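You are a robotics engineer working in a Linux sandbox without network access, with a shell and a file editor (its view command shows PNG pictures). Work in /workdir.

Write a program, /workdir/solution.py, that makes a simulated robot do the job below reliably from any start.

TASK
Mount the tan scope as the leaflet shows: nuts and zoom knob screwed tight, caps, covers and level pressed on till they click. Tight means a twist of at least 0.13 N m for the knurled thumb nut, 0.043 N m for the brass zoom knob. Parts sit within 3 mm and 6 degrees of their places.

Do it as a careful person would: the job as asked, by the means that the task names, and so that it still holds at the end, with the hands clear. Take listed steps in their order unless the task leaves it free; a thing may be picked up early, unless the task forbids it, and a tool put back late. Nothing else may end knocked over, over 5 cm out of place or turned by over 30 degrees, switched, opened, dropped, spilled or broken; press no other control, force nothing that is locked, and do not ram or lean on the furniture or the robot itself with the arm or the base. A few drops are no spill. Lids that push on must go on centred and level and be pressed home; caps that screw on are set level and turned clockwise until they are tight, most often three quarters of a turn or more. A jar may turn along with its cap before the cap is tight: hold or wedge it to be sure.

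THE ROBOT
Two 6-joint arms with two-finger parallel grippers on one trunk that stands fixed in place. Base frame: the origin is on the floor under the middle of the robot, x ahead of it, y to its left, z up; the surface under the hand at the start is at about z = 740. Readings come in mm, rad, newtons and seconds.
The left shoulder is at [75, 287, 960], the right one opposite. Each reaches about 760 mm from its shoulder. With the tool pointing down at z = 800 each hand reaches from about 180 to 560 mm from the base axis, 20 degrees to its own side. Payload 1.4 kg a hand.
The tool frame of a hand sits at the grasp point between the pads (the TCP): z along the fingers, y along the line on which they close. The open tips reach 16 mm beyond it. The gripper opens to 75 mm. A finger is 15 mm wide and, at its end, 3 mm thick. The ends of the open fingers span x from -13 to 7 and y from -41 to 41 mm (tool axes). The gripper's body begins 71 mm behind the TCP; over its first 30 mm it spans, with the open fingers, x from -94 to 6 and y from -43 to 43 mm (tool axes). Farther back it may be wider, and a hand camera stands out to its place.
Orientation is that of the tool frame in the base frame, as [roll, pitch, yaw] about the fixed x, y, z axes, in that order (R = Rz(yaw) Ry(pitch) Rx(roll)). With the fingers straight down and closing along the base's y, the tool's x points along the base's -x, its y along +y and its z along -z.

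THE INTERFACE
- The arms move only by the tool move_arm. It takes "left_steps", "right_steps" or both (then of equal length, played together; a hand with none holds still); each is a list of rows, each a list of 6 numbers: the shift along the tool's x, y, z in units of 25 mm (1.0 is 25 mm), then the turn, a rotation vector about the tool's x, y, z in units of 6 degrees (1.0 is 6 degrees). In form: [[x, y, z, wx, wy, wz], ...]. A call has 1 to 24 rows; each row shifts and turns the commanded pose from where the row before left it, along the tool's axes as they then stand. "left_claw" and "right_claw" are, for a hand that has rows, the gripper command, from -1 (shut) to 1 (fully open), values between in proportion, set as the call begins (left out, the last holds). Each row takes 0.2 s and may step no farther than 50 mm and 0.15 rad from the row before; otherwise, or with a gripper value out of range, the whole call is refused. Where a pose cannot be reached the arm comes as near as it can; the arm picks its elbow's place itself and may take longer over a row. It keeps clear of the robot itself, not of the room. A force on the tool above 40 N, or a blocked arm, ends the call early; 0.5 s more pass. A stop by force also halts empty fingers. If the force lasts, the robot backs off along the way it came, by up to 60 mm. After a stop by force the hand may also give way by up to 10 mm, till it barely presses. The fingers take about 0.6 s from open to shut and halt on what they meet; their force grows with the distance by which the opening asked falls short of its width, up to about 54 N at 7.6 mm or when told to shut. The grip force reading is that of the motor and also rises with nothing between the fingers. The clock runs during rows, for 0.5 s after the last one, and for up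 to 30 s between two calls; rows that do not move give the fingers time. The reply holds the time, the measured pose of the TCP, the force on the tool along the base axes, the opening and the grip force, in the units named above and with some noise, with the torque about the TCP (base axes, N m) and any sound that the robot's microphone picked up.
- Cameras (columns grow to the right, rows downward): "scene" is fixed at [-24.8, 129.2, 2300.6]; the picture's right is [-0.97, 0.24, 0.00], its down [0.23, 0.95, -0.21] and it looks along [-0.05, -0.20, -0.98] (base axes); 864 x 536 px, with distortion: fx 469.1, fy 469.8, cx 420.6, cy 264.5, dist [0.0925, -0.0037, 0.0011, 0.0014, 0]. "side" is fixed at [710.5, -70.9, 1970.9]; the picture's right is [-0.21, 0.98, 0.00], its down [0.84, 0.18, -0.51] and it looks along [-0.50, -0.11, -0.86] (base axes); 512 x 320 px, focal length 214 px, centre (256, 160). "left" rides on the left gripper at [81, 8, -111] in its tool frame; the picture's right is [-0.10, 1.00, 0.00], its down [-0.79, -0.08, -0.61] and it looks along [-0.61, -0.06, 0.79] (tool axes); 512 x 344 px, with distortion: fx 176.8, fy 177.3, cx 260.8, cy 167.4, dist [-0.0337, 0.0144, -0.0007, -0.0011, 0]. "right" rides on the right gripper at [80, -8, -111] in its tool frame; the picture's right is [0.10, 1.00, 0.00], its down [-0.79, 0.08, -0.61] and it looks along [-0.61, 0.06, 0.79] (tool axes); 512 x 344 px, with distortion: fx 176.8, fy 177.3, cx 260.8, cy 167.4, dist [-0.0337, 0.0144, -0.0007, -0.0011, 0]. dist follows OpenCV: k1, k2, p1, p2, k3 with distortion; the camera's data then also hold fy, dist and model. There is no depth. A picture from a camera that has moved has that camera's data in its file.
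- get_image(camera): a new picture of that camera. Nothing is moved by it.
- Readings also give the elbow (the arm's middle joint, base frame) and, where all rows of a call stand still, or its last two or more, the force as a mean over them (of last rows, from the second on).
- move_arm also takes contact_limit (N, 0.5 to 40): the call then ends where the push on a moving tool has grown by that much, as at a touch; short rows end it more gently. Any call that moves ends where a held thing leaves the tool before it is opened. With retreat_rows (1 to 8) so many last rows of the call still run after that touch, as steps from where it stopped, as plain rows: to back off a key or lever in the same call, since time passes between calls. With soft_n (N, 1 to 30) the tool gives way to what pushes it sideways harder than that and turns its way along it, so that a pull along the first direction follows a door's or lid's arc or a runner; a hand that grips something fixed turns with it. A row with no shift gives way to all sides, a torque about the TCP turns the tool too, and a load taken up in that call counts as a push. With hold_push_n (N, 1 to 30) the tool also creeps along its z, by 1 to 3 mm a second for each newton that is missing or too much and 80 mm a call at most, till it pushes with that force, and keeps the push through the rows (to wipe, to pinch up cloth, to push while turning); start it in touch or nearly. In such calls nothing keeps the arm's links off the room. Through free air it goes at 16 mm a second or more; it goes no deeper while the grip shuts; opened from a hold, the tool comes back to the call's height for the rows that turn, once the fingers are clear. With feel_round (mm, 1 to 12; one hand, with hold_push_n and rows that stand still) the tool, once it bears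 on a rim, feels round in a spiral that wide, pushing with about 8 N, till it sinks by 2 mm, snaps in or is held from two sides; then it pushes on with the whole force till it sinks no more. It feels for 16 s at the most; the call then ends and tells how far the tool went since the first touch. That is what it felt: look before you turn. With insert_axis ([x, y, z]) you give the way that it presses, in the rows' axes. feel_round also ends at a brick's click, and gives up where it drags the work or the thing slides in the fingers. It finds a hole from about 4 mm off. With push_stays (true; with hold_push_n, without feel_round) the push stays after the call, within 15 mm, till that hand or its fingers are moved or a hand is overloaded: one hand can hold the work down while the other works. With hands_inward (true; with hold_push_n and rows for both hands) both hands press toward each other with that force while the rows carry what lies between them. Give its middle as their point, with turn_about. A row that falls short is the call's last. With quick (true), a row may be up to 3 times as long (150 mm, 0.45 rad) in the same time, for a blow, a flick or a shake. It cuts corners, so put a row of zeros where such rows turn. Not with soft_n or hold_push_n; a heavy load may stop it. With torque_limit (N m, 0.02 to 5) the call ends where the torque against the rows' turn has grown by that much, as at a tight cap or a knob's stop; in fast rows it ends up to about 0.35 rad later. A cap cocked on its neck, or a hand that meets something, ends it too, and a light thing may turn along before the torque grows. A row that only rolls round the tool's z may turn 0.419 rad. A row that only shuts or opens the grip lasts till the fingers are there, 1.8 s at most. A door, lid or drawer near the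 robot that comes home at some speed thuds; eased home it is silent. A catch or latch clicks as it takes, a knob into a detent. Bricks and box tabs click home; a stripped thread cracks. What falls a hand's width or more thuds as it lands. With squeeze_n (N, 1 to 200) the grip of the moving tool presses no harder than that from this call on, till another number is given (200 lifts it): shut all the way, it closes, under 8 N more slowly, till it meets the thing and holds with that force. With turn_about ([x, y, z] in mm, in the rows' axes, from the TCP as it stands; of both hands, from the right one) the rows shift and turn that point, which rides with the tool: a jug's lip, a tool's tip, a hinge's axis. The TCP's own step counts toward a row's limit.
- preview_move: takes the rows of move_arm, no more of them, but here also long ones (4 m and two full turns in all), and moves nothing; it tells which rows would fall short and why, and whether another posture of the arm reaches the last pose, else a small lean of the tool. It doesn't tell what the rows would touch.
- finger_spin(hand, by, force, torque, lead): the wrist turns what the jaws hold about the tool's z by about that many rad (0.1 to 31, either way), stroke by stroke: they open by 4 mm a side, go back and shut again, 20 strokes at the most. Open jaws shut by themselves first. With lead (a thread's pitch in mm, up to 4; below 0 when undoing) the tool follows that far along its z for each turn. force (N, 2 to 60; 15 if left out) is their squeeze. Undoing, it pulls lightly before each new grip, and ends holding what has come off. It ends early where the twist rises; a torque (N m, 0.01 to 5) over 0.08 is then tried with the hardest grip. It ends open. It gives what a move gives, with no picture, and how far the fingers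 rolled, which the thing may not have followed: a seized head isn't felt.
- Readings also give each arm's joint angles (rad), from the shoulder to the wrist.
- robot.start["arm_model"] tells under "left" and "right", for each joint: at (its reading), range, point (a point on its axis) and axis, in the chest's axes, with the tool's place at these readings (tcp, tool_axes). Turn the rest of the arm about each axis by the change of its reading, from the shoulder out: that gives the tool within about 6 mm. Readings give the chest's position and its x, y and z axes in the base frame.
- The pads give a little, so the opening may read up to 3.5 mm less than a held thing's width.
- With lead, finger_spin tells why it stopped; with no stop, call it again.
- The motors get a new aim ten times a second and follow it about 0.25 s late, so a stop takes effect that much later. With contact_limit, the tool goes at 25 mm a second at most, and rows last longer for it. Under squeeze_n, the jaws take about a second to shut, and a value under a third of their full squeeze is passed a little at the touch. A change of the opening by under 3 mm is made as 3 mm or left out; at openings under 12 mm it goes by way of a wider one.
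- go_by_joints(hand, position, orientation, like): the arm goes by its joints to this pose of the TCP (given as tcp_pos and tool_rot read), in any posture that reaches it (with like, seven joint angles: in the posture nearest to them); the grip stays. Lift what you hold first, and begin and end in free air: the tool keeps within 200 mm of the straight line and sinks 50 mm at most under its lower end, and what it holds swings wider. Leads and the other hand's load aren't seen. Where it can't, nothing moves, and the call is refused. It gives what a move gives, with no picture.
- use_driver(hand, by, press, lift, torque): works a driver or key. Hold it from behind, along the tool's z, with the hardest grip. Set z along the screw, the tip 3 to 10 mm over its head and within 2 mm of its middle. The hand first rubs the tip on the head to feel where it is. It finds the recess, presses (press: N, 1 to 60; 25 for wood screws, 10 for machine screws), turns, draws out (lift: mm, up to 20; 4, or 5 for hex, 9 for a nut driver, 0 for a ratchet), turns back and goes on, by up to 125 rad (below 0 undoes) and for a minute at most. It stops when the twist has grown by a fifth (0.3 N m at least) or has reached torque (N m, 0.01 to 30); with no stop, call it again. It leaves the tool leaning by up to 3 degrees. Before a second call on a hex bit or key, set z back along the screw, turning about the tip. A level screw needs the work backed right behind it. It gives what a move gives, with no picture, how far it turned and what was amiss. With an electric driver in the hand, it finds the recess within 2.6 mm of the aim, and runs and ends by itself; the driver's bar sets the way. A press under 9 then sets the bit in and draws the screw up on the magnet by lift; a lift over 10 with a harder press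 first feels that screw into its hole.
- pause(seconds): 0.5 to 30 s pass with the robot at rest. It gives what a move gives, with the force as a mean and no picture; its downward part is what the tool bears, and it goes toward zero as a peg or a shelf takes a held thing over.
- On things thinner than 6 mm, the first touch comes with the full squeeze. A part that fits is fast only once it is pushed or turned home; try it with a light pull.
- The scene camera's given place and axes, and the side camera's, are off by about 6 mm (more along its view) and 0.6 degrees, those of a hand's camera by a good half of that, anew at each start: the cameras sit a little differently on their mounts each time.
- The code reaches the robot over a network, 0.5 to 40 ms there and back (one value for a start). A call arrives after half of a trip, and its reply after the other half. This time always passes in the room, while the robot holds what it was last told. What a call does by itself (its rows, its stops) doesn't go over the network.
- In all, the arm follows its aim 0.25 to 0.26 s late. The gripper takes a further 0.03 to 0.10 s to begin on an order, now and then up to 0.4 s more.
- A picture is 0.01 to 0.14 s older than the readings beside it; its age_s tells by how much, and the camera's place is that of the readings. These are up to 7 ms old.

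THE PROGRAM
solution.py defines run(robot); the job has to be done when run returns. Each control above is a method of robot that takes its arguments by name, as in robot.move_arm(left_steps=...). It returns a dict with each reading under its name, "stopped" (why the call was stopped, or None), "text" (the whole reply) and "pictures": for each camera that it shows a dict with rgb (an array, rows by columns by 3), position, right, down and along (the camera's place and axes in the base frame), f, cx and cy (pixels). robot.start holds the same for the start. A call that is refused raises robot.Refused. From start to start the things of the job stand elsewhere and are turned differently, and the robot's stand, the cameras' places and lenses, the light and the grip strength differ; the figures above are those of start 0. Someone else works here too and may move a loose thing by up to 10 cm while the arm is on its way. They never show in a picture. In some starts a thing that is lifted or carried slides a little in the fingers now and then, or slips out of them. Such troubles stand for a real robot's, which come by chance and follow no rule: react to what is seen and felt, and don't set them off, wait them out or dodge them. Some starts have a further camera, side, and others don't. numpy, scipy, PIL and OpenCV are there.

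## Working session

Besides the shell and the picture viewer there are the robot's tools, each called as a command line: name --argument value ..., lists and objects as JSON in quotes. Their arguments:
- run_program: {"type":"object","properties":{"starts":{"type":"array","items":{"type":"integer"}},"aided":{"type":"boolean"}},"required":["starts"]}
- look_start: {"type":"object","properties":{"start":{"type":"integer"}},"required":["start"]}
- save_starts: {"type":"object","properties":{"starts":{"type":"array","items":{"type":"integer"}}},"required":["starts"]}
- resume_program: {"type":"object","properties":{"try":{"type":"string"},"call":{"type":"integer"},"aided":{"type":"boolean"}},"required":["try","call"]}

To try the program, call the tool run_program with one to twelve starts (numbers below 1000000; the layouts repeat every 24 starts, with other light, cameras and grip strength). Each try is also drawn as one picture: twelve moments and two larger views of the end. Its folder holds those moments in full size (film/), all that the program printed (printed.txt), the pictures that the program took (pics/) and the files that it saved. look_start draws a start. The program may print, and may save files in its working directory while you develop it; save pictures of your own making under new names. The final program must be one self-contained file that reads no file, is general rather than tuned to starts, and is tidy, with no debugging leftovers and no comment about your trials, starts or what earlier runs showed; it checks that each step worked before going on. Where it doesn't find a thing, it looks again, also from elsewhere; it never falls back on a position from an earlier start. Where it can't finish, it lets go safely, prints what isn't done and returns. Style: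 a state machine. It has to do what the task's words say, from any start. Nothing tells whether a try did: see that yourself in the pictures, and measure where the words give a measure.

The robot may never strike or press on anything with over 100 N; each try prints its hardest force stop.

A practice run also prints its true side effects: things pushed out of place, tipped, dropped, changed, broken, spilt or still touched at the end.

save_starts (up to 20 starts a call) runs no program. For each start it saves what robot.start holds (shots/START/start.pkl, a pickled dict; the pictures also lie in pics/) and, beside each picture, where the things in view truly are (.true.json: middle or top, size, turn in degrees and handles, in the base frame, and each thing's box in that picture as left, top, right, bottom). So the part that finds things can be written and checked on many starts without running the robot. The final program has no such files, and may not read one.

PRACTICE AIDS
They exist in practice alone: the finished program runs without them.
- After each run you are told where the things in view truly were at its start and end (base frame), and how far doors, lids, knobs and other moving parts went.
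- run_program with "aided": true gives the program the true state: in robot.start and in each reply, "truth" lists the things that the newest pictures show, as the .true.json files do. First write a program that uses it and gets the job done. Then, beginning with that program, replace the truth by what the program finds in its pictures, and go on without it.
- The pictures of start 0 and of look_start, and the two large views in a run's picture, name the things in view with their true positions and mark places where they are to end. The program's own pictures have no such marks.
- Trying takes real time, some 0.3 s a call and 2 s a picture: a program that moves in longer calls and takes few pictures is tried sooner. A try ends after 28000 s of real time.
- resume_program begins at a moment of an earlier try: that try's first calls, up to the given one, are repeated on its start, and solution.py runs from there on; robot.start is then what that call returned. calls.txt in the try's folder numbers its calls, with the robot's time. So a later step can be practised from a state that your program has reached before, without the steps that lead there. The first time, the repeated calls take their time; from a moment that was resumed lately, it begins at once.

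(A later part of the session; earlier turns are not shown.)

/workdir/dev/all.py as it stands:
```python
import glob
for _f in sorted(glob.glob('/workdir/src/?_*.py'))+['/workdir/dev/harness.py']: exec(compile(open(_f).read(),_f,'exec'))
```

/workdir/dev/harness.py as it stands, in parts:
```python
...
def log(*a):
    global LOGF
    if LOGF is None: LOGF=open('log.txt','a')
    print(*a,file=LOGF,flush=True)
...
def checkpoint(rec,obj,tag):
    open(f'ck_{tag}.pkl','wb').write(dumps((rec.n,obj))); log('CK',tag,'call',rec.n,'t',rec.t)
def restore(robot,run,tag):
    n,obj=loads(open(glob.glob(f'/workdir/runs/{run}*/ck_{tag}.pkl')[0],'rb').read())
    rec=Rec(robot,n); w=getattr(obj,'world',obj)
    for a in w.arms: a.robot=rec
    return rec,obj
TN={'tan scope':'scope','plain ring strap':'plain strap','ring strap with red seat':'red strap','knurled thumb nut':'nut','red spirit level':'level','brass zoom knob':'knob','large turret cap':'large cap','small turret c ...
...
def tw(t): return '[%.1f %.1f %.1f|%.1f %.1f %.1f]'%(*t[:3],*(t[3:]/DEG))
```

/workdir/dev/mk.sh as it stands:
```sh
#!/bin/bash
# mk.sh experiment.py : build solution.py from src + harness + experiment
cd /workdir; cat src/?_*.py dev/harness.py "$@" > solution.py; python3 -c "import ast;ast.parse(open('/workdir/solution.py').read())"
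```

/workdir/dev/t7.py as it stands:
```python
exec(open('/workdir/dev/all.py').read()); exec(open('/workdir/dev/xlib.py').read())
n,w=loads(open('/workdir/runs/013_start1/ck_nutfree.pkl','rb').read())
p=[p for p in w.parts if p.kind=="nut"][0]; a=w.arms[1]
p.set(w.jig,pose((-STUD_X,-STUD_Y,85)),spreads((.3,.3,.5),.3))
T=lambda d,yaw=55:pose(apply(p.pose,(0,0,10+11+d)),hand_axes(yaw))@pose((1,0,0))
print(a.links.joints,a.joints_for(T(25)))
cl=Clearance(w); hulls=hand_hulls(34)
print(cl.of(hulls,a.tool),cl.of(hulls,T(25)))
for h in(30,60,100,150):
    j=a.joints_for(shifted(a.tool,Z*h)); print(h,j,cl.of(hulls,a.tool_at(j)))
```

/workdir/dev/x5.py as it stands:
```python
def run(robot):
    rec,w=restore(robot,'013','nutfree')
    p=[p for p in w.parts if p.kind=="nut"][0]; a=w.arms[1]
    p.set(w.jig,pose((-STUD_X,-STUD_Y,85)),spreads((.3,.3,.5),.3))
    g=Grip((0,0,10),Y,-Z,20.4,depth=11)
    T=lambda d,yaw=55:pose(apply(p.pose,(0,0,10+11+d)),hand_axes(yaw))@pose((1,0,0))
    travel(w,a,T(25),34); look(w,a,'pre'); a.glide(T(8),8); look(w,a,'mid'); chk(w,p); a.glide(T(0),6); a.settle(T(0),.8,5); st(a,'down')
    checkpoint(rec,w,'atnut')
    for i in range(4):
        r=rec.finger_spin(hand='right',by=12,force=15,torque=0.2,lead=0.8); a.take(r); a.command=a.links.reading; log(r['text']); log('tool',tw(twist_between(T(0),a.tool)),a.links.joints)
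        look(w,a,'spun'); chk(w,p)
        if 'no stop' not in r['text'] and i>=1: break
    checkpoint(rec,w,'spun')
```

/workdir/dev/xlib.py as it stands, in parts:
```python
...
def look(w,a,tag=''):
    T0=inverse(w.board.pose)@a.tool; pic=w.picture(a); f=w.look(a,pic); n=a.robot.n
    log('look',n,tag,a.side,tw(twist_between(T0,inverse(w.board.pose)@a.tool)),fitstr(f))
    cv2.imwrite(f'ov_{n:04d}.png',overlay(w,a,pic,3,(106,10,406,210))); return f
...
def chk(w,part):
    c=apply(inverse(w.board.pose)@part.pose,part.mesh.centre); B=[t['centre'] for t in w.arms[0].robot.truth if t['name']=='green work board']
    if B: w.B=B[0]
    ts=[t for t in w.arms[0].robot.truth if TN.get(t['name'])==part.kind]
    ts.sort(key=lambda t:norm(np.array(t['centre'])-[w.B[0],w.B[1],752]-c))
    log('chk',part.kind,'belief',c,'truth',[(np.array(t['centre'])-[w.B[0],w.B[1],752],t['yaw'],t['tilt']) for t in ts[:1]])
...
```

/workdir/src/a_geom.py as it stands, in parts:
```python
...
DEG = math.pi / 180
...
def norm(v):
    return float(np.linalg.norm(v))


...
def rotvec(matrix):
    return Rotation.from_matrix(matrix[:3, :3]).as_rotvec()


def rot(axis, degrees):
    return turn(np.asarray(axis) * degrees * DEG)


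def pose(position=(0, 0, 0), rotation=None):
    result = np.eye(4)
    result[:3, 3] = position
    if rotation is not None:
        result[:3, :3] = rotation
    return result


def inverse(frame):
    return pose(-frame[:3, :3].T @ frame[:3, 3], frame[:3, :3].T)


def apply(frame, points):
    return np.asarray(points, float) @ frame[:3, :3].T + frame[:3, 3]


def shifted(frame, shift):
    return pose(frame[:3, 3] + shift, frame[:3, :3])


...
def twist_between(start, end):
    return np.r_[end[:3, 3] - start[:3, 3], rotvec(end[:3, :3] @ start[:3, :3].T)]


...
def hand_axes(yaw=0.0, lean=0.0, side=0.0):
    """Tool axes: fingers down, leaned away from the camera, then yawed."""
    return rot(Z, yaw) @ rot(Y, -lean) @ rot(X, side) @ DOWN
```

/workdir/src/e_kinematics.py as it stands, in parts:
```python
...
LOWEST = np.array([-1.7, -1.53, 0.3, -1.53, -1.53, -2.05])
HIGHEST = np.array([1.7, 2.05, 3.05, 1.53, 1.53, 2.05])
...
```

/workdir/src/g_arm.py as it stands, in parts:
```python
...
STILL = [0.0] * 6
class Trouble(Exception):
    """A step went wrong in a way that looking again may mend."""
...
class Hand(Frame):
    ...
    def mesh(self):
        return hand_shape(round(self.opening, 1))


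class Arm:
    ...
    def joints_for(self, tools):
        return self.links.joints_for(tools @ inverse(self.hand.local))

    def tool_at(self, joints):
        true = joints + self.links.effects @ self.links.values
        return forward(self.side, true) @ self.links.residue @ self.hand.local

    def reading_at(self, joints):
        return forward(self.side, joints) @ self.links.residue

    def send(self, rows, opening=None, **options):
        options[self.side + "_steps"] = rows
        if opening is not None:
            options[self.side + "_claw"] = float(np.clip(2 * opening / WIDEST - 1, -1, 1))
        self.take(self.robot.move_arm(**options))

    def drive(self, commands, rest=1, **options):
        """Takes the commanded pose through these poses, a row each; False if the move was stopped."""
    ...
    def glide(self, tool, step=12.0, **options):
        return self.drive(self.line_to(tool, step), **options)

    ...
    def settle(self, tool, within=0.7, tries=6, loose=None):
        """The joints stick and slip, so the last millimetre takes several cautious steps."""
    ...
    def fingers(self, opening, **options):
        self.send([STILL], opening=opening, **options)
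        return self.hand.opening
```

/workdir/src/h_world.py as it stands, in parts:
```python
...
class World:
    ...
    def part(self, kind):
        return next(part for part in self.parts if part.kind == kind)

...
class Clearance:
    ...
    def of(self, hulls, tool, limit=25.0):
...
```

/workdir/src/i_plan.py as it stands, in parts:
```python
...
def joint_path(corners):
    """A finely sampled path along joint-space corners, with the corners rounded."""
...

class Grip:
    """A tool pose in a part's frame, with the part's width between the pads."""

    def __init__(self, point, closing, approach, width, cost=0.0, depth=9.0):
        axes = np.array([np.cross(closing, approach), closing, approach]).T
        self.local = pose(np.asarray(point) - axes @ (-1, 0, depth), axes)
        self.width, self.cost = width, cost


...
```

```bash
cd /workdir && cat >> dev/t7.py <<'E'
corners = np.vstack([hull.corners for hull in hulls])
def raised(joints, tool, height):
    lift = height - apply(cl.to_board @ tool, corners)[:, 2].min()
    return np.clip(a.joints_for(shifted(tool, Z * lift)), LOWEST + 0.04, HIGHEST - 0.04) if lift > 0 else joints
ends = [(a.links.joints, a.tool), (a.joints_for(T(25)), T(25))]
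for height in (100,200):
    path = joint_path([ends[0][0], raised(*ends[0], height), raised(*ends[1], height), ends[1][0]])
    print([round(cl.of(hulls,a.tool_at(j))) for j in path])
    print([round(a.tool_at(j)[2,3]) for j in path])
E
python3 dev/t7.py
```

```text
[ 0.93  0.38  2.73 -1.14 -1.05 -0.38] [0.51 0.61 1.41 1.11 0.01 0.44]
11.979264397501641 16.787627098654344
30 [ 0.93  0.2   2.71 -0.95 -1.05 -0.38] 22.990458656841838
60 [ 0.93  0.05  2.68 -0.76 -1.05 -0.38] 25.0
100 [ 0.93 -0.11  2.61 -0.52 -1.05 -0.38] 25.0
150 [ 0.93 -0.24  2.48 -0.26 -1.05 -0.38] 25.0
[12, 13, 13, 13, 16, 21, 25, 25, 25, 25, 25, 25, 25, 25, 25, 25, 25, 25, 25, 25, 25, 25, 25, 25, 25, 25, 25, 25, 25, 25, 25, 25, 25, 25, 25, 25, 24, 23, 22, 21, 20, 20, 19, 18, 18, 17, 17, 17, 16, 16, 15, 15, 14, 14, 14, 14, 14, 14, 14, 13, 12, 10, 9, 7, 6, 5, 5, 6, 6, 6, 7, 8, 9, 10, 11, 13, 14, 15, 17, 18]
[857, 862, 868, 873, 879, 884, 890, 896, 902, 907, 913, 919, 925, 930, 933, 934, 933, 932, 930, 928, 926, 925, 923, 921, 920, 918, 916, 914, 913, 911, 909, 908, 906, 904, 903, 901, 900, 898, 897, 895, 894, 893, 891, 890, 889, 888, 886, 885, 884, 883, 882, 881, 881, 880, 879, 879, 878, 877, 877, 877, 876, 876, 876, 876, 876, 876, 876, 876, 876, 877, 877, 877, 878, 879, 879, 880, 881, 882, 883, 884]
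[12, 12, 11, 10, 15, 20, 25, 25, 25, 25, 25, 25, 25, 25, 25, 25, 25, 25, 25, 25, 25, 25, 25, 25, 25, 25, 25, 25, 25, 25, 25, 25, 25, 25, 25, 25, 25, 25, 25, 25, 25, 25, 25, 25, 25, 25, 25, 25, 25, 25, 25, 25, 25, 25, 25, 25, 25, 25, 25, 25, 25, 25, 25, 25, 25, 25, 25, 25, 25, 25, 25, 25, 25, 25, 25, 25, 25, 25, 25, 25, 25, 25, 25, 25, 25, 25, 25, 25, 25, 25, 25, 25, 25, 25, 25, 25, 25, 25, 25, 25, 25, 25, 25, 25, 18]
[857, 862, 867, 872, 878, 883, 889, 895, 901, 907, 913, 919, 926, 932, 939, 946, 952, 959, 966, 973, 980, 987, 994, 1001, 1008, 1015, 1022, 1028, 1032, 1034, 1034, 1034, 1033, 1032, 1031, 1030, 1028, 1027, 1026, 1025, 1024, 1022, 1021, 1020, 1019, 1017, 1016, 1015, 1013, 1012, 1011, 1009, 1008, 1006, 1005, 1004, 1002, 1001, 1000, 998, 997, 995, 994, 993, 992, 990, 989, 988, 987, 985, 984, 983, 982, 981, 980, 979, 978, 977, 976, 975, 975, 974, 973, 972, 972, 971, 971, 970, 970, 969, 969, 968, 968, 968, 968, 966, 963, 956, 946, 936, 926, 915, 905, 894, 884]
```

```bash
cd /workdir && python3 - <<'E'
s=open('src/i_plan.py').read()
old=s[s.index("    def raised(joints, tool, height):"):s.index("class Grip:")]
new='''    def rise(joints, tool, height):
        lift = height - apply(clearance.to_board @ tool, corners)[:, 2].min()
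        lifts = np.linspace(0, max(lift, 0), math.ceil(max(lift, 0) / 20) + 1)[1:]
        return [joints] + [np.clip(arm.joints_for(shifted(tool, Z * step)), LOWEST + 0.04, HIGHEST - 0.04)
                           for step in lifts]

    def lack(joints):
        tool = arm.tool_at(joints)
        need = min([18] + [gap - 2 + 0.1 * norm(tool[:3, 3] - end[:3, 3]) for gap, (_, end) in zip(gaps, ends)])
        return need - clearance.of(hulls, tool)

    for height in (-50, 60, 100, 130, 160, 200, 250):
        path = joint_path(rise(*ends[0], height) + rise(*ends[1], height)[::-1])
        if all(lack(joints) <= 0 for joints in path[1:-1]):
            return path
    raise Trouble("no free way for the %s hand" % arm.side)


'''
open('src/i_plan.py','w').write(s.replace(old,new))
E
dev/mk.sh dev/xlib.py dev/x5.py
```

```text
(no output)
```

resume_program --try "runs/013_start1" --call 151 --aided true

```text
start 1: the program ran to its end; ended at 272 s after 12 calls; force stops 0; side effects: none; picture: runs/015_start1/film.png
truly, at the start (base frame, mm): tan scope middle [540.0, 135.0, 789.0], turned -90.0 degrees; plain ring strap middle [553.0, -84.0, 762.0], turned -178.0 degrees; ring strap with red seat middle [491.0, -254.0, 765.0], turned 4.0 degrees; knurled thumb nut middle [357.0, -60.0, 762.0], turned 103.0 degrees; knurled thumb nut middle [287.0, -225.0, 762.0], turned -31.0 degrees; knurled thumb nut middle [335.0, -427.0, 762.0], turned 100.0 degrees; knurled thumb nut middle [574.0, -206.0, 762.0], turned 53.0 degrees; red spirit level middle [443.0, -267.0, 761.0], turned -73.0 degrees; brass zoom knob middle [410.0, -450.0, 776.0], turned -90.0 degrees; large turret cap middle [317.0, 219.0, 762.0], turned 180.0 degrees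; small turret cap middle [360.0, 201.0, 766.0], turned -90.0 degrees; big lens cover middle [356.0, -244.0, 781.0], turned 0.0 degrees; small lens cover middle [371.0, 284.0, 775.0], turned 0.0 degrees; scope mount jig middle [430.0, -80.0, 789.0], turned -90.0 degrees; green work board middle [430.0, -80.0, 761.0], turned -90.0 degrees
truly, at the end (base frame, mm): tan scope middle [430.0, -82.0, 815.0], turned -90.0 degrees; plain ring strap middle [430.0, -28.0, 821.0], turned -90.0 degrees; ring strap with red seat middle [430.0, -133.0, 825.0], turned 90.0 degrees; knurled thumb nut middle [357.0, -60.0, 762.0], turned 103.0 degrees; knurled thumb nut middle [401.0, -132.0, 836.0], turned 114.0 degrees; knurled thumb nut middle [335.0, -427.0, 762.0], turned 100.0 degrees; knurled thumb nut middle [574.0, -206.0, 762.0], turned 53.0 degrees; red spirit level middle [443.0, -267.0, 761.0], turned -73.0 degrees; brass zoom knob middle [410.0, -450.0, 776.0], turned -90.0 degrees; large turret cap middle [317.0, 219.0, 762.0], turned -180.0 degrees; small turret cap middle [360.0, 201.0, 766.0], turned -90.0 degrees; big lens cover middle [356.0, -244.0, 781.0], turned 0.0 degrees; small lens cover middle [371.0, 284.0, 775.0], turned 0.0 degrees; scope mount jig middle [430.0, -80.0, 789.0], turned -90.0 degrees; green work board middle [430.0, -80.0, 761.0], turned -90.0 degrees; scope leaflet middle [730.0, -107.0, 873.0], turned -90.0 degrees
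```

```bash
cd /workdir && cat runs/015*/log.txt | cut -c1-420 | grep -v '^left_\|^chest'
```

```text
look 153 pre right [-0.8 -0.5 0.8|-0.5 0.1 -0.4] jig:0.69/163 board:0.97/54 scope:0.79/175 red strap:0.64/68 plain strap:0.83/21 nut:0.57/25 nut:0.62/38 nut:0.58/39 big cover:0.73/16 level:0.83/52 hand:0.89/76
look 155 mid right [0.3 -0.7 0.1|-0.1 -0.0 -0.1] jig:0.69/162 board:0.94/46 scope:0.78/182 red strap:0.61/65 plain strap:0.70/9 nut:0.46/27 nut:0.60/42 nut:0.55/45 level:0.82/25 hand:0.87/75
chk nut belief [-29.16 -51.5   84.94] truth [(array([-29., -52.,  85.]), -175.0, 0)]
down right call 159 t 168.2 rd-cmd [-0.6 -0.4 -0.6|0.3 -0.1 0.1] F [ 2.4  1.7 -0.9] T [-0.01 -0.02  0.01] w 34.2 stop None []
CK atnut call 159 t 168.2
time_s: 197.3
right_tcp_pos: [401.0, -129.7, 856.8]
right_tool_rot: [-3.136, -0.035, 1.44]
right_contact_force: [1.4, 0.4, 0.5]
right_torque: [-0.06, -0.13, 0.04]
right_gripper_width: 19.7
right_gripper_force: 14.3
right_joint angles: [0.346, 0.417, 0.0, 1.827, 0.887, 1.538, 2.047]
right_elbow: [179.1, -257.0, 1201.1]
fingers rolled: 2.723
strokes: 5
stopped: the arm has no room for the strokes
tool [-0.4 0.7 -1.2|-0.1 0.8 -152.5] [ 0.35  0.42  1.83  0.89  0.03 -2.05]
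look 161 spun right [0.8 -1.0 -0.2|-0.1 0.1 -0.1] jig:0.81/171 board:0.95/24 scope:0.68/184 red strap:0.68/116 nut:0.52/22 nut:0.39/57 nut:0.62/40 big cover:0.81/16 hand:0.83/64
chk nut belief [-29.23 -51.51  84.96] truth [(array([-29., -52.,  85.]), 32.0, 0)]
time_s: 271.6
right_tcp_pos: [401.0, -128.0, 858.4]
right_tool_rot: [3.135, -0.044, 1.81]
right_contact_force: [0.6, 0.0, -0.7]
right_mean force: [1.32, 0.22, 0.64]
right_torque: [0.01, 0.0, 0.01]
right_gripper_width: 75.1
right_gripper_force: 0.1
right_joint angles: [0.335, 0.471, 0.0, 1.742, 0.92, 1.529, 1.667]
right_elbow: [192.0, -254.1, 1195.0]
fingers rolled: 4.904
strokes: 5
tool [0.4 1.8 0.3|-0.1 1.3 -131.4] [ 0.34  0.47  1.74  0.92  0.04 -1.67]
look 163 spun right [-0.2 -0.3 0.1|-0.1 0.1 -0.0] jig:0.69/261 board:0.94/22 scope:0.70/186 red strap:0.55/86 plain strap:0.78/70 nut:0.69/34 nut:0.54/69 big cover:0.73/28 hand:0.89/78
chk nut belief [-29.29 -51.52  84.96] truth [(array([-29., -52.,  84.]), 114.0, 0)]
CK spun call 163 t 271.6
```

```bash
cd /workdir; for d in runs/007_start9 runs/007_start2 runs/007_start16 runs/015_start1; do echo $d; stat -c '%y %n' $d/* | cut -c12-19,36- | sort | sed -n '1,3p;$p'; tail -1 $d/calls.txt; done; cat runs/015*/calls.txt | tail -14 | cut -c1-200
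```

```text
runs/007_start9
00:00:00 runs/007_start9/calls.txt
00:00:00 runs/007_start9/film.png
08:54:34 runs/007_start9/solution.py
08:57:54 runs/007_start9/film
154 143.5 s get_image
runs/007_start2
00:00:00 runs/007_start2/calls.txt
00:00:00 runs/007_start2/film.png
08:54:30 runs/007_start2/solution.py
08:58:02 runs/007_start2/film
154 155.0 s get_image
runs/007_start16
00:00:00 runs/007_start16/calls.txt
00:00:00 runs/007_start16/film.png
08:54:29 runs/007_start16/solution.py
08:57:57 runs/007_start16/film
154 153.8 s get_image
runs/015_start1
00:00:00 runs/015_start1/calls.txt
00:00:00 runs/015_start1/film.png
09:42:17 runs/015_start1/printed.txt
09:45:30 runs/015_start1/film
163 271.6 s get_image
150 157.7 s move_arm
151 157.7 s get_image
152 163.0 s move_arm
153 163.1 s get_image
154 164.7 s move_arm
155 164.7 s get_image
156 166.0 s move_arm
157 166.8 s move_arm
158 167.5 s move_arm
159 168.2 s move_arm
160 197.3 s finger_spin
161 197.3 s get_image
162 271.6 s finger_spin
163 271.6 s get_image
```

View /workdir/runs/015_start1/film.png

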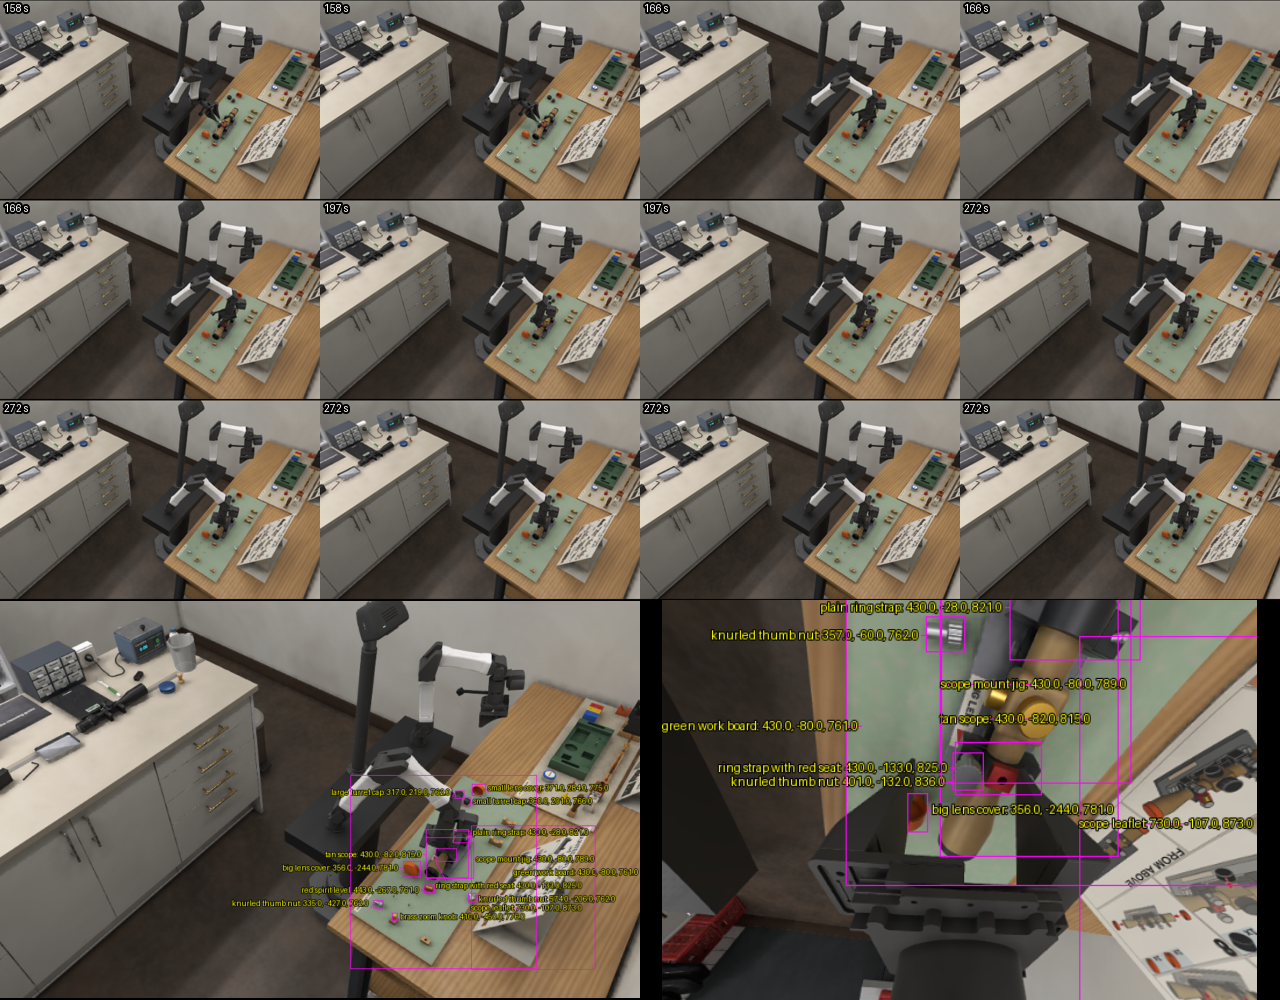

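```bash
cd /workdir && cat >> dev/xlib.py <<'E'
def sounds(a): return [l for l in a.text.split('\n') if not l.startswith(('left_','right_','time_s','chest'))]
def arc_cmds(a,poses):
    cm=[a.reading_at(j) for j in a.joints_for(np.array(poses))]
    return cm
def truthof(w,part):
    c=apply(part.pose,part.mesh.centre); ts=[t for t in w.arms[0].robot.truth if TN.get(t['name'])==part.kind]
    ts.sort(key=lambda t:norm(np.array(t['centre'])-c)); return [(np.array(t['centre'])-[w.B[0],w.B[1],752],t['yaw'],t['tilt']) for t in ts[:1]]
E
cat > dev/x6.py <<'E'
def run(robot):
    rec,w=restore(robot,'015','atnut')
    p=[p for p in w.parts if p.kind=="nut"][0]; a=w.arms[1]
    T=lambda yaw:pose(apply(p.pose,(0,0,10+11)),hand_axes(yaw))@pose((1,0,0))
    def stroke(y0,y1,step,wait,**kw):
        n=math.ceil(abs(y1-y0)/step); u=np.linspace(0,1,n+3)[1:]; u=.5*u+.5*(1-np.cos(u*np.pi))/2
        cm=[a.command]*wait+arc_cmds(a,[T(y0+(y1-y0)*k) for k in u])
        t=rec.t; a.drive(cm,rest=0,**kw); yaw=math.degrees(math.atan2(-a.tool[1,0],-a.tool[0,0]))
        log('stroke',y0,y1,'yaw %.0f'%yaw,'dt %.1f'%(rec.t-t),'off',tw(twist_between(T(yaw),a.tool)),'F',a.force,'T',a.torque,'w',a.hand.opening,rec.last['right_gripper_force'],'j6 %.2f'%a.links.joints[5],a.stopped,sounds(a),truthof(w,p))
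        return yaw
    y=55; y=stroke(y,120,15,0,quick=True); 
    for i in range(14):
        if i%2: y=stroke(y,-70,15,5,opening=0,squeeze_n=12,torque_limit=0.1,quick=True)
        else: y=stroke(y,-70,6.5,5,opening=0,squeeze_n=12,torque_limit=0.1)
        s=a.stopped
        y=stroke(y,120,15,2,opening=28,quick=True)
        if i%3==2 or s: look(w,a,'spun'); chk(w,p); checkpoint(rec,w,'s%d'%i)
        p.local[2,3]=max(80.7,p.local[2,3]-.4)
E
dev/mk.sh dev/xlib.py dev/x6.py
```

```text
(no output)
```

resume_program --try "runs/015_start1" --call 159 --aided true

```text
start 1: the program ran to its end; ended at 325 s after 41 calls; force stops 0; side effects: none; picture: runs/016_start1/film.png
truly, at the start (base frame, mm): tan scope middle [540.0, 135.0, 789.0], turned -90.0 degrees; plain ring strap middle [553.0, -84.0, 762.0], turned -178.0 degrees; ring strap with red seat middle [491.0, -254.0, 765.0], turned 4.0 degrees; knurled thumb nut middle [357.0, -60.0, 762.0], turned 103.0 degrees; knurled thumb nut middle [287.0, -225.0, 762.0], turned -31.0 degrees; knurled thumb nut middle [335.0, -427.0, 762.0], turned 100.0 degrees; knurled thumb nut middle [574.0, -206.0, 762.0], turned 53.0 degrees; red spirit level middle [443.0, -267.0, 761.0], turned -73.0 degrees; brass zoom knob middle [410.0, -450.0, 776.0], turned -90.0 degrees; large turret cap middle [317.0, 219.0, 762.0], turned 180.0 degrees; small turret cap middle [360.0, 201.0, 766.0], turned -90.0 degrees; big lens cover middle [356.0, -244.0, 781.0], turned 0.0 degrees; small lens cover middle [371.0, 284.0, 775.0], turned 0.0 degrees; scope mount jig middle [430.0, -80.0, 789.0], turned -90.0 degrees; green work board middle [430.0, -80.0, 761.0], turned -90.0 degrees
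truly, at the end (base frame, mm): tan scope middle [430.0, -82.0, 815.0], turned -90.0 degrees; plain ring strap middle [430.0, -28.0, 821.0], turned -90.0 degrees; ring strap with red seat middle [430.0, -131.0, 824.0], turned 90.0 degrees; knurled thumb nut middle [357.0, -60.0, 762.0], turned 103.0 degrees; knurled thumb nut middle [401.0, -132.0, 832.0], turned 170.0 degrees; knurled thumb nut middle [335.0, -427.0, 762.0], turned 100.0 degrees; knurled thumb nut middle [574.0, -206.0, 762.0], turned 53.0 degrees; red spirit level middle [443.0, -267.0, 761.0], turned -73.0 degrees; brass zoom knob middle [410.0, -450.0, 776.0], turned -90.0 degrees; large turret cap middle [317.0, 219.0, 762.0], turned 180.0 degrees; small turret cap middle [360.0, 201.0, 766.0], turned -90.0 degrees; big lens cover middle [356.0, -244.0, 781.0], turned 0.0 degrees; small lens cover middle [371.0, 284.0, 775.0], turned 0.0 degrees; scope mount jig middle [430.0, -80.0, 789.0], turned -90.0 degrees; green work board middle [430.0, -80.0, 761.0], turned -90.0 degrees; scope leaflet middle [730.0, -107.0, 873.0], turned -90.0 degrees
```

```bash
cd /workdir && cat runs/016*/log.txt | cut -c1-330 | grep -v '^look' | sed 's/array//'
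```

```text
stroke 55 120 yaw 120 dt 1.9 off [0.9 -3.8 -1.5|-0.8 -0.1 -0.0] F [1.5 0.3 1.6] T [-0.01 -0.07 -0.06] w 34.2 0.1 j6 1.52 None ["right joints allow a turn about the tool's z of: [3.665, -0.349]"] [(([-29., -52.,  85.]), -175.0, 0)]
stroke 119.54504003410347 -70 yaw -69 dt 10.1 off [-1.1 1.9 -2.1|0.3 0.1 0.0] F [ 4.5  2.5 -1.2] T [-0.03  0.05  0.04] w 20.0 14.6 j6 -1.55 None ["right joints allow a turn about the tool's z of: [0.349, -3.84]"] [(([-29., -52.,  85.]), -2.0, 0)]
stroke -69.39019387333701 120 yaw 120 dt 4.5 off [0.1 -2.2 -2.0|-0.2 0.6 0.0] F [1.9 1.7 0.1] T [-0.03 -0.03 -0.06] w 27.8 0.0 j6 1.53 None ["right joints allow a turn about the tool's z of: [3.665, -0.349]"] [(([-29., -52.,  85.]), -2.0, 0)]
stroke 119.80500454893738 -70 yaw -69 dt 5.8 off [-0.8 1.4 -2.3|0.2 0.3 0.0] F [ 3.6  2.3 -2.1] T [-0.02  0.04  0.  ] w 20.3 8.2 j6 -1.55 None ["right joints allow a turn about the tool's z of: [0.349, -3.84]"] [(([-29., -52.,  84.]), 169.0, 0)]
stroke -69.4277358302222 120 yaw 120 dt 3.9 off [-0.1 -1.4 -2.4|-0.1 0.3 0.0] F [-3.8 -1.7 -1.1] T [ 0.05 -0.03 -0.05] w 28.4 0.1 j6 1.52 None ["right joints allow a turn about the tool's z of: [3.665, -0.524]"] [(([-29., -52.,  84.]), 169.0, 0)]
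stroke 119.62866786224583 -70 yaw -69 dt 9.8 off [-1.1 0.6 -2.5|0.1 0.0 -0.0] F [-3.2 -0.2 -3.7] T [ 0.03 -0.12  0.04] w 19.7 15.1 j6 -1.55 None ["right joints allow a turn about the tool's z of: [0.349, -3.84]"] [(([-29., -52.,  84.]), -22.0, 0)]
stroke -69.37263680269373 120 yaw 120 dt 4.4 off [-1.8 -2.0 -2.4|-0.0 0.2 0.0] F [1.6 1.2 0.1] T [-0.02 -0.01 -0.03] w 27.8 0.0 j6 1.53 None ["right joints allow a turn about the tool's z of: [3.665, -0.524]"] [(([-29., -52.,  84.]), -22.0, 0)]
chk nut belief [-29.19 -51.58  84.19] truth [(([-29., -52.,  84.]), -22.0, 0)]
CK s2 call 169 t 208.6
stroke 119.91459342278606 -70 yaw -70 dt 7.0 off [-1.3 0.9 -2.7|-0.4 -0.0 -0.0] F [ 0.5 -0.4 -1.4] T [ 0.09 -0.01  0.02] w 19.7 11.8 j6 -1.56 None ["right joints allow a turn about the tool's z of: [0.349, -3.84]"] [(([-29., -52.,  84.]), 152.0, 0)]
stroke -69.52395586206804 120 yaw 120 dt 4.2 off [-0.7 -1.9 -1.7|-0.1 0.2 0.0] F [ 4.4  1.7 -0.1] T [-0.02  0.01 -0.03] w 27.8 0.1 j6 1.53 None ["right joints allow a turn about the tool's z of: [3.665, -0.349]"] [(([-29., -52.,  84.]), 152.0, 0)]
stroke 119.86320605376838 -70 yaw -69 dt 9.6 off [-0.8 0.8 -1.7|-0.0 -0.0 0.0] F [2.8 1.5 0.4] T [-0.08  0.04  0.04] w 20.3 7.0 j6 -1.55 None ["right joints allow a turn about the tool's z of: [0.349, -3.84]"] [(([-29., -52.,  83.]), -36.0, 0)]
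stroke -69.35631239702084 120 yaw 120 dt 4.1 off [-1.5 -1.4 -1.5|-0.2 0.4 0.0] F [-0.3 -0.5 -0.7] T [ 0.03 -0.03 -0.01] w 28.1 0.0 j6 1.53 None ["right joints allow a turn about the tool's z of: [3.665, -0.524]"] [(([-29., -52.,  83.]), -36.0, 0)]
stroke 119.9866737188872 -70 yaw -69 dt 5.6 off [-0.6 1.0 -2.2|-0.1 -0.0 -0.0] F [2.8 0.2 0.7] T [-0.06 -0.08  0.03] w 20.0 10.2 j6 -1.55 None ["right joints allow a turn about the tool's z of: [0.349, -3.84]"] [(([-29., -52.,  83.]), 135.0, 0)]
stroke -69.29498876420932 120 yaw 120 dt 3.9 off [-1.4 -0.8 -2.0|-0.2 0.3 -0.0] F [1.  1.4 0. ] T [ 0.04  0.04 -0.04] w 28.1 0.0 j6 1.52 None ["right joints allow a turn about the tool's z of: [3.665, -0.524]"] [(([-29., -52.,  83.]), 135.0, 0)]
chk nut belief [-29.17 -51.65  82.95] truth [(([-29., -52.,  83.]), 135.0, 0)]
CK s5 call 177 t 243.0
stroke 119.81319850096675 -70 yaw -69 dt 10.9 off [-1.4 1.5 -1.7|-0.3 -0.0 -0.0] F [ 5.1  1.5 -0.2] T [0.05 0.05 0.07] w 19.7 15.2 j6 -1.56 None ["right joints allow a turn about the tool's z of: [0.349, -3.84]"] [(([-29., -52.,  82.]), -54.0, 0)]
stroke -69.47091328277698 120 yaw 120 dt 4.2 off [-1.6 -0.7 -1.7|-0.2 0.4 0.0] F [ 1.   1.  -1.7] T [-0.01 -0.05 -0.07] w 27.8 0.1 j6 1.52 None ["right joints allow a turn about the tool's z of: [3.665, -0.524]"] [(([-29., -52.,  82.]), -54.0, 0)]
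stroke 119.7588394114494 -70 yaw -69 dt 5.4 off [-0.7 0.5 -2.1|-0.2 0.2 -0.0] F [ 2.6  0.8 -0.2] T [ 0.02 -0.06  0.02] w 20.0 6.9 j6 -1.55 None ["right joints allow a turn about the tool's z of: [0.349, -3.84]"] [(([-29., -52.,  82.]), 119.0, 0)]
stroke -69.44650138887627 120 yaw 120 dt 4.1 off [-0.6 -2.2 -1.7|-0.2 0.4 0.0] F [-1.2 -0.6 -0.4] T [ 0.    0.03 -0.02] w 28.1 0.1 j6 1.52 None ["right joints allow a turn about the tool's z of: [3.665, -0.349]"] [(([-29., -52.,  82.]), 119.0, 0)]
stroke 119.5313061583004 -70 yaw -69 dt 9.9 off [-1.1 1.4 -1.7|-0.2 0.1 -0.0] F [3.4 1.1 0.2] T [ 0.01 -0.01  0.04] w 20.0 11.5 j6 -1.55 None ["right joints allow a turn about the tool's z of: [0.349, -3.84]"] [(([-29., -52.,  81.]), -69.0, 0)]
stroke -69.44509019582397 120 yaw 120 dt 4.1 off [-2.3 -1.5 -1.0|-0.1 0.5 0.0] F [ 4.   3.  -0.5] T [-0.04 -0.03 -0.03] w 28.1 0.1 j6 1.53 None ["right joints allow a turn about the tool's z of: [3.665, -0.524]"] [(([-29., -52.,  81.]), -69.0, 0)]
chk nut belief [-29.15 -51.65  81.77] truth [(([-29., -52.,  81.]), -69.0, 0)]
CK s8 call 186 t 281.6
stroke 119.92963626620968 -70 yaw -70 dt 6.0 off [-1.4 0.7 -1.5|-0.3 -0.1 -0.0] F [-1.3 -0.3 -2. ] T [ 0.01 -0.08  0.05] w 19.7 9.7 j6 -1.56 None ["right joints allow a turn about the tool's z of: [0.349, -3.84]"] [(([-29., -52.,  81.]), 100.0, 0)]
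stroke -69.58685423267202 120 yaw 120 dt 4.1 off [-2.5 -1.1 -0.4|-0.1 0.4 0.0] F [2.6 1.5 0. ] T [-0.01 -0.03 -0.02] w 27.8 0.0 j6 1.52 None ["right joints allow a turn about the tool's z of: [3.665, -0.524]"] [(([-29., -52.,  81.]), 100.0, 0)]
stroke 119.73508568435895 -70 yaw -69 dt 10.3 off [-1.3 0.7 -0.6|-0.4 -0.4 0.0] F [ 2.5  0.  -0.6] T [ 0.   -0.06  0.03] w 19.7 15.0 j6 -1.55 None ["right joints allow a turn about the tool's z of: [0.349, -3.84]"] [(([-29., -52.,  81.]), -87.0, 0)]
stroke -69.47164055511477 120 yaw 120 dt 4.2 off [-2.9 -1.2 -0.4|-0.3 0.3 -0.0] F [1.  0.2 1.4] T [ 0.    0.04 -0.01] w 27.8 0.1 j6 1.52 None ["right joints allow a turn about the tool's z of: [3.665, -0.524]"] [(([-29., -52.,  81.]), -87.0, 0)]
stroke 119.79967974758378 -70 yaw -28 dt 5.8 off [-1.8 1.1 -0.7|-0.2 -0.0 -0.0] F [-3.4 -0.4 -0.8] T [-0.02  0.06 -0.06] w 20.0 7.6 j6 -0.86 stopped in row 18 (right hand): the torque grew by the amount asked; the commanded pose is now the measured one ["right joints allow a turn about the tool's z of: [1.222, -2.967]", 'stopped
stroke -27.98410237584477 120 yaw 120 dt 3.4 off [-0.6 -2.4 -2.4|-0.4 0.3 -0.0] F [ 4.   2.3 -0.5] T [ 0.03  0.02 -0.04] w 28.1 0.1 j6 1.53 None ["right joints allow a turn about the tool's z of: [3.665, -0.349]"] [(([-29., -52.,  80.]), 173.0, 0)]
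chk nut belief [-29.15 -51.67  81.  ] truth [(([-29., -52.,  80.]), 173.0, 0)]
CK s11 call 194 t 315.4
stroke 120.0872850485683 -70 yaw 119 dt 2.6 off [1.2 -2.7 -2.8|-0.6 -0.0 -0.0] F [2.1 0.7 1. ] T [ 0.   -0.02 -0.09] w 19.7 14.8 j6 1.51 stopped in row 8 (right hand): the torque grew by the amount asked; the commanded pose is now the measured one ["right joints allow a turn about the tool's z of: [3.665, -0.524]", 'stopped in r
stroke 118.69552737249424 120 yaw 120 dt 1.8 off [0.1 -1.6 -0.9|-0.3 0.6 0.0] F [-1.1 -1.1  0. ] T [-0.03 -0.02 -0.01] w 27.8 0.1 j6 1.52 None ["right joints allow a turn about the tool's z of: [3.665, -0.349]"] [(([-29., -52.,  80.]), 170.0, 0)]
chk nut belief [-29.15 -51.69  80.96] truth [(([-29., -52.,  80.]), 170.0, 0)]
CK s12 call 197 t 319.8
stroke 119.64957283440266 -70 yaw 118 dt 2.7 off [-0.1 0.0 0.2|-0.1 0.3 0.0] F [3.6 2.7 0.2] T [-0.06 -0.01 -0.16] w 19.7 11.8 j6 1.49 stopped in row 7 (right hand): the torque grew by the amount asked; the commanded pose is now the measured one ["right joints allow a turn about the tool's z of: [3.665, -0.524]", 'stopped in row
stroke 117.58205388101295 120 yaw 121 dt 2.1 off [-1.0 -0.8 -2.5|-0.2 0.3 0.0] F [-1.2 -0.2  0.2] T [ 0.02 -0.01 -0.02] w 27.8 0.0 j6 1.54 None ["right joints allow a turn about the tool's z of: [3.665, -0.349]"] [(([-29., -52.,  80.]), 170.0, 0)]
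chk nut belief [-29.15 -51.72  80.97] truth [(([-29., -52.,  80.]), 170.0, 0)]
CK s13 call 200 t 324.6
```

```bash
cd /workdir
sed -i "s/if not l.startswith(('left_','right_','time_s','chest'))/if not l.startswith(('left','right','time_s','chest','stopped'))/" dev/xlib.py
cat > dev/x7.py <<'E'
def run(robot):
    rec,w=restore(robot,'016','s13')
    p=[p for p in w.parts if p.kind=="nut"][0]; a=w.arms[1]
    T=lambda yaw:pose(apply(p.pose,(0,0,10+11)),hand_axes(yaw))@pose((1,0,0))
    for sq in (6,12,20,35,200):
        a.glide(T(60),8); a.settle(T(60),1,3); a.send([STILL]*5,opening=0,squeeze_n=sq); y0=a.links.reading; c0=a.command; log('squeeze',sq,rec.last['right_gripper_force'],a.hand.opening,a.torque)
        for k in (1,1,1,1,2,2,4,8):
            a.drive([a.command@pose(rotation=rot(Z,k))],rest=0)
            log('  cmd %.1f got %.2f'%(rotvec(inverse(c0)@a.command)[2]/DEG,rotvec(inverse(y0)@a.links.reading)[2]/DEG),'T',a.torque[2],rec.last['right_gripper_force'],a.stopped,sounds(a),truthof(w,p)[0][1])
        a.fingers(28)
E
dev/mk.sh dev/xlib.py dev/x7.py
```

```text
(no output)
```

resume_program --try "runs/016_start1" --call 200 --aided true

```text
start 1: the program ran to its end; ended at 387 s after 63 calls; force stops 0; side effects: none; picture: runs/017_start1/film.png
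truly, at the start (base frame, mm): tan scope middle [540.0, 135.0, 789.0], turned -90.0 degrees; plain ring strap middle [553.0, -84.0, 762.0], turned -178.0 degrees; ring strap with red seat middle [491.0, -254.0, 765.0], turned 4.0 degrees; knurled thumb nut middle [357.0, -60.0, 762.0], turned 103.0 degrees; knurled thumb nut middle [287.0, -225.0, 762.0], turned -31.0 degrees; knurled thumb nut middle [335.0, -427.0, 762.0], turned 100.0 degrees; knurled thumb nut middle [574.0, -206.0, 762.0], turned 53.0 degrees; red spirit level middle [443.0, -267.0, 761.0], turned -73.0 degrees; brass zoom knob middle [410.0, -450.0, 776.0], turned -90.0 degrees; large turret cap middle [317.0, 219.0, 762.0], turned 180.0 degrees; small turret cap middle [360.0, 201.0, 766.0], turned -90.0 degrees; big lens cover middle [356.0, -244.0, 781.0], turned 0.0 degrees; small lens cover middle [371.0, 284.0, 775.0], turned 0.0 degrees; scope mount jig middle [430.0, -80.0, 789.0], turned -90.0 degrees; green work board middle [430.0, -80.0, 761.0], turned -90.0 degrees
truly, at the end (base frame, mm): tan scope middle [430.0, -82.0, 815.0], turned -90.0 degrees; plain ring strap middle [430.0, -28.0, 821.0], turned -90.0 degrees; ring strap with red seat middle [430.0, -131.0, 824.0], turned 90.0 degrees; knurled thumb nut middle [357.0, -60.0, 762.0], turned 103.0 degrees; knurled thumb nut middle [401.0, -132.0, 832.0], turned 149.0 degrees; knurled thumb nut middle [335.0, -427.0, 762.0], turned 100.0 degrees; knurled thumb nut middle [574.0, -206.0, 762.0], turned 53.0 degrees; red spirit level middle [443.0, -267.0, 761.0], turned -73.0 degrees; brass zoom knob middle [410.0, -450.0, 776.0], turned -90.0 degrees; large turret cap middle [317.0, 219.0, 762.0], turned 180.0 degrees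; small turret cap middle [360.0, 201.0, 766.0], turned -90.0 degrees; big lens cover middle [356.0, -244.0, 781.0], turned 0.0 degrees; small lens cover middle [371.0, 284.0, 775.0], turned 0.0 degrees; scope mount jig middle [430.0, -80.0, 789.0], turned -90.0 degrees; green work board middle [430.0, -80.0, 761.0], turned -90.0 degrees; scope leaflet middle [730.0, -107.0, 873.0], turned -90.0 degrees
```

```bash
cd /workdir && cat runs/017*/log.txt | cut -c1-200 | grep -v '^look' | sed 's/array//'
```

```text
squeeze 6 11.2 19.7 [-0.05 -0.03 -0.01]
  cmd 1.0 got 0.29 T 0.09 10.8 None [] 170.0
  cmd 2.0 got 1.03 T 0.09 6.3 None [] 170.0
  cmd 3.0 got 2.29 T 0.1 6.8 None [] 170.0
  cmd 4.0 got 3.09 T 0.16 7.7 None [] 170.0
  cmd 6.0 got 5.38 T 0.12 7.3 None [] 169.0
  cmd 8.0 got 7.05 T 0.12 8.3 None [] 169.0
  cmd 12.0 got 11.17 T 0.08 8.0 None [] 169.0
  cmd 20.0 got 19.48 T 0.06 7.5 None [] 169.0
squeeze 12 14.7 19.7 [0.01 0.06 0.02]
  cmd 1.0 got 0.29 T 0.11 14.6 None [] 169.0
  cmd 2.0 got 0.57 T 0.12 15.0 None [] 169.0
  cmd 3.0 got 1.37 T 0.13 14.7 None [] 168.0
  cmd 4.0 got 2.58 T 0.17 14.4 None [] 167.0
  cmd 6.0 got 4.47 T 0.21 15.1 None [] 166.0
  cmd 8.0 got 6.59 T 0.22 14.9 None [] 165.0
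  cmd 12.0 got 10.60 T 0.17 16.0 None [] 164.0
  cmd 20.0 got 18.95 T 0.11 10.7 None [] 164.0
squeeze 20 16.7 19.7 [ 0.   -0.09 -0.06]
  cmd 1.0 got 0.17 T 0.04 17.2 None [] 164.0
  cmd 2.0 got 0.80 T 0.08 16.7 None [] 164.0
  cmd 3.0 got 1.60 T 0.15 17.4 None [] 164.0
  cmd 4.0 got 2.41 T 0.1 16.9 None [] 164.0
  cmd 6.0 got 4.47 T 0.15 17.4 None [] 163.0
  cmd 8.0 got 6.47 T 0.19 16.7 None [] 163.0
  cmd 12.0 got 10.42 T 0.27 18.1 None [] 163.0
  cmd 20.0 got 18.33 T 0.19 18.4 None [] 163.0
squeeze 35 33.4 19.4 [-0.02 -0.21 -0.01]
  cmd 1.0 got 0.17 T 0.07 34.3 None [] 162.0
  cmd 2.0 got 0.75 T 0.11 33.8 None [] 162.0
  cmd 3.0 got 1.49 T 0.14 33.2 None [] 162.0
  cmd 4.0 got 2.18 T 0.12 33.3 None [] 162.0
  cmd 6.0 got 4.19 T 0.21 33.2 None [] 162.0
  cmd 8.0 got 6.08 T 0.21 33.2 None [] 161.0
  cmd 12.0 got 9.97 T 0.25 33.5 None [] 158.0
  cmd 20.0 got 17.31 T 0.3 34.0 None [] 153.0
squeeze 200 58.5 19.4 [ 0.    0.1  -0.05]
  cmd 1.0 got 0.17 T 0.08 58.3 None [] 153.0
  cmd 2.0 got 0.69 T 0.12 58.0 None [] 153.0
  cmd 3.0 got 1.09 T 0.17 58.1 None [] 153.0
  cmd 4.0 got 1.67 T 0.22 57.8 None [] 152.0
  cmd 6.0 got 4.30 T 0.23 58.0 None [] 152.0
  cmd 8.0 got 6.48 T 0.13 58.6 None [] 152.0
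  cmd 12.0 got 10.09 T 0.19 58.4 None [] 152.0
  cmd 20.0 got 16.84 T 0.34 57.9 None [] 149.0
```

```bash
cd /workdir && cat > dev/x7.py <<'E'
def run(robot):
    rec,w=restore(robot,'016','s13')
    p=[p for p in w.parts if p.kind=="nut"][0]; a=w.arms[1]
    T=lambda yaw:pose(apply(p.pose,(0,0,10+11)),hand_axes(yaw))@pose((1,0,0))
    for lim,step in ((.13,2),(.13,2),(.16,2),(.2,2),(.2,2),(.25,2),(.3,2),(.4,2),(.4,6),(.5,6),(.7,6),(1,6),(2,6)):
        a.glide(T(60),8); a.settle(T(60),1,2); a.send([STILL]*4,opening=0,squeeze_n=200); y0=a.links.reading; t0=a.torque[2]
        a.drive(arc_cmds(a,[T(60-step*k) for k in range(1,21)]),rest=0,torque_limit=lim)
        log('lim',lim,step,'got %.1f'%(rotvec(inverse(y0)@a.links.reading)[2]/DEG),'T',t0,a.torque,rec.last['right_gripper_force'],a.hand.opening,(a.stopped or '')[:18],sounds(a),truthof(w,p)[0][:2])
        a.fingers(28)
E
dev/mk.sh dev/xlib.py dev/x7.py
```

```text
(no output)
```

resume_program --try "runs/016_start1" --call 200 --aided true

```text
start 1: the program ran to its end; ended at 445 s after 77 calls; force stops 0; side effects: none; picture: runs/018_start1/film.png
truly, at the start (base frame, mm): tan scope middle [540.0, 135.0, 789.0], turned -90.0 degrees; plain ring strap middle [553.0, -84.0, 762.0], turned -178.0 degrees; ring strap with red seat middle [491.0, -254.0, 765.0], turned 4.0 degrees; knurled thumb nut middle [357.0, -60.0, 762.0], turned 103.0 degrees; knurled thumb nut middle [287.0, -225.0, 762.0], turned -31.0 degrees; knurled thumb nut middle [335.0, -427.0, 762.0], turned 100.0 degrees; knurled thumb nut middle [574.0, -206.0, 762.0], turned 53.0 degrees; red spirit level middle [443.0, -267.0, 761.0], turned -73.0 degrees; brass zoom knob middle [410.0, -450.0, 776.0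], turned -90.0 degrees; large turret cap middle [317.0, 219.0, 762.0], turned 180.0 degrees; small turret cap middle [360.0, 201.0, 766.0], turned -90.0 degrees; big lens cover middle [356.0, -244.0, 781.0], turned 0.0 degrees; small lens cover middle [371.0, 284.0, 775.0], turned 0.0 degrees; scope mount jig middle [430.0, -80.0, 789.0], turned -90.0 degrees; green work board middle [430.0, -80.0, 761.0], turned -90.0 degrees
truly, at the end (base frame, mm): tan scope middle [430.0, -82.0, 815.0], turned -90.0 degrees; plain ring strap middle [430.0, -28.0, 821.0], turned -90.0 degrees; ring strap with red seat middle [430.0, -131.0, 824.0], turned 90.0 degrees; knurled thumb nut middle [357.0, -60.0, 762.0], turned 103.0 degrees; knurled thumb nut middle [401.0, -132.0, 832.0], turned 128.0 degrees; knurled thumb nut middle [335.0, -427.0, 762.0], turned 100.0 degrees; knurled thumb nut middle [574.0, -206.0, 762.0], turned 53.0 degrees; red spirit level middle [443.0, -267.0, 761.0], turned -73.0 degrees; brass zoom knob middle [410.0, -450.0, 776.0], turned -90.0 degrees; large turret cap middle [317.0, 219.0, 762.0], turned 180.0 degrees; small turret cap middle [360.0, 201.0, 766.0], turned -90.0 degrees; big lens cover middle [356.0, -244.0, 781.0], turned 0.0 degrees; small lens cover middle [371.0, 284.0, 775.0], turned 0.0 degrees; scope mount jig middle [430.0, -80.0, 789.0], turned -90.0 degrees; green work board middle [430.0, -80.0, 761.0], turned -90.0 degrees; scope leaflet middle [730.0, -107.0, 873.0], turned -90.0 degrees
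```

```bash
cd /workdir && cat runs/018*/log.txt | cut -c1-200 | grep -v '^look' | sed 's/array//'
```

```text
lim 0.13 2 got 1.4 T 0.02 [-0.07  0.05  0.02] 58.3 19.1 stopped in row 3 ( [] (([-29., -52.,  80.]), 168.0)
lim 0.13 2 got 1.0 T 0.0 [-0.15 -0.11 -0.01] 57.7 19.4 stopped in row 3 ( [] (([-29., -52.,  80.]), 167.0)
lim 0.16 2 got 1.0 T 0.02 [-0.15 -0.09 -0.02] 57.9 19.1 stopped in row 3 ( [] (([-29., -52.,  80.]), 166.0)
lim 0.2 2 got 5.7 T -0.01 [-0.08 -0.13 -0.03] 58.1 19.1 stopped in row 5 ( [] (([-29., -52.,  80.]), 161.0)
lim 0.2 2 got 3.7 T -0.01 [-0.02 -0.01 -0.05] 57.9 19.1 stopped in row 4 ( [] (([-29., -52.,  80.]), 161.0)
lim 0.25 2 got 5.3 T -0.04 [-0.05 -0.01 -0.03] 57.6 19.1 stopped in row 4 ( [] (([-29., -52.,  80.]), 160.0)
lim 0.3 2 got 8.8 T -0.01 [-0.05 -0.23  0.03] 57.6 19.1 stopped in row 6 ( [] (([-29., -52.,  80.]), 157.0)
lim 0.4 2 got 20.0 T 0.0 [-0.08 -0.06 -0.01] 57.8 19.1 stopped in row 12  [] (([-29., -52.,  80.]), 147.0)
lim 0.4 6 got 23.7 T 0.04 [-0.13 -0.12 -0.13] 58.5 19.1 stopped in row 6 ( [] (([-29., -52.,  80.]), 141.0)
lim 0.5 6 got 34.0 T 0.05 [-0.19 -0.08 -0.04] 57.8 19.1 stopped in row 8 ( [] (([-29., -52.,  80.]), 135.0)
lim 0.7 6 got 118.1 T -0.01 [-0.06 -0.03  0.2 ] 57.8 19.1  [] (([-29., -52.,  80.]), 132.0)
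lim 1 6 got 117.6 T 0.0 [-0.15  0.07  0.29] 58.1 19.4  [] (([-29., -52.,  80.]), 130.0)
lim 2 6 got 117.0 T -0.01 [-0.02 -0.05  0.27] 58.0 19.4  [] (([-29., -52.,  80.]), 128.0)
```

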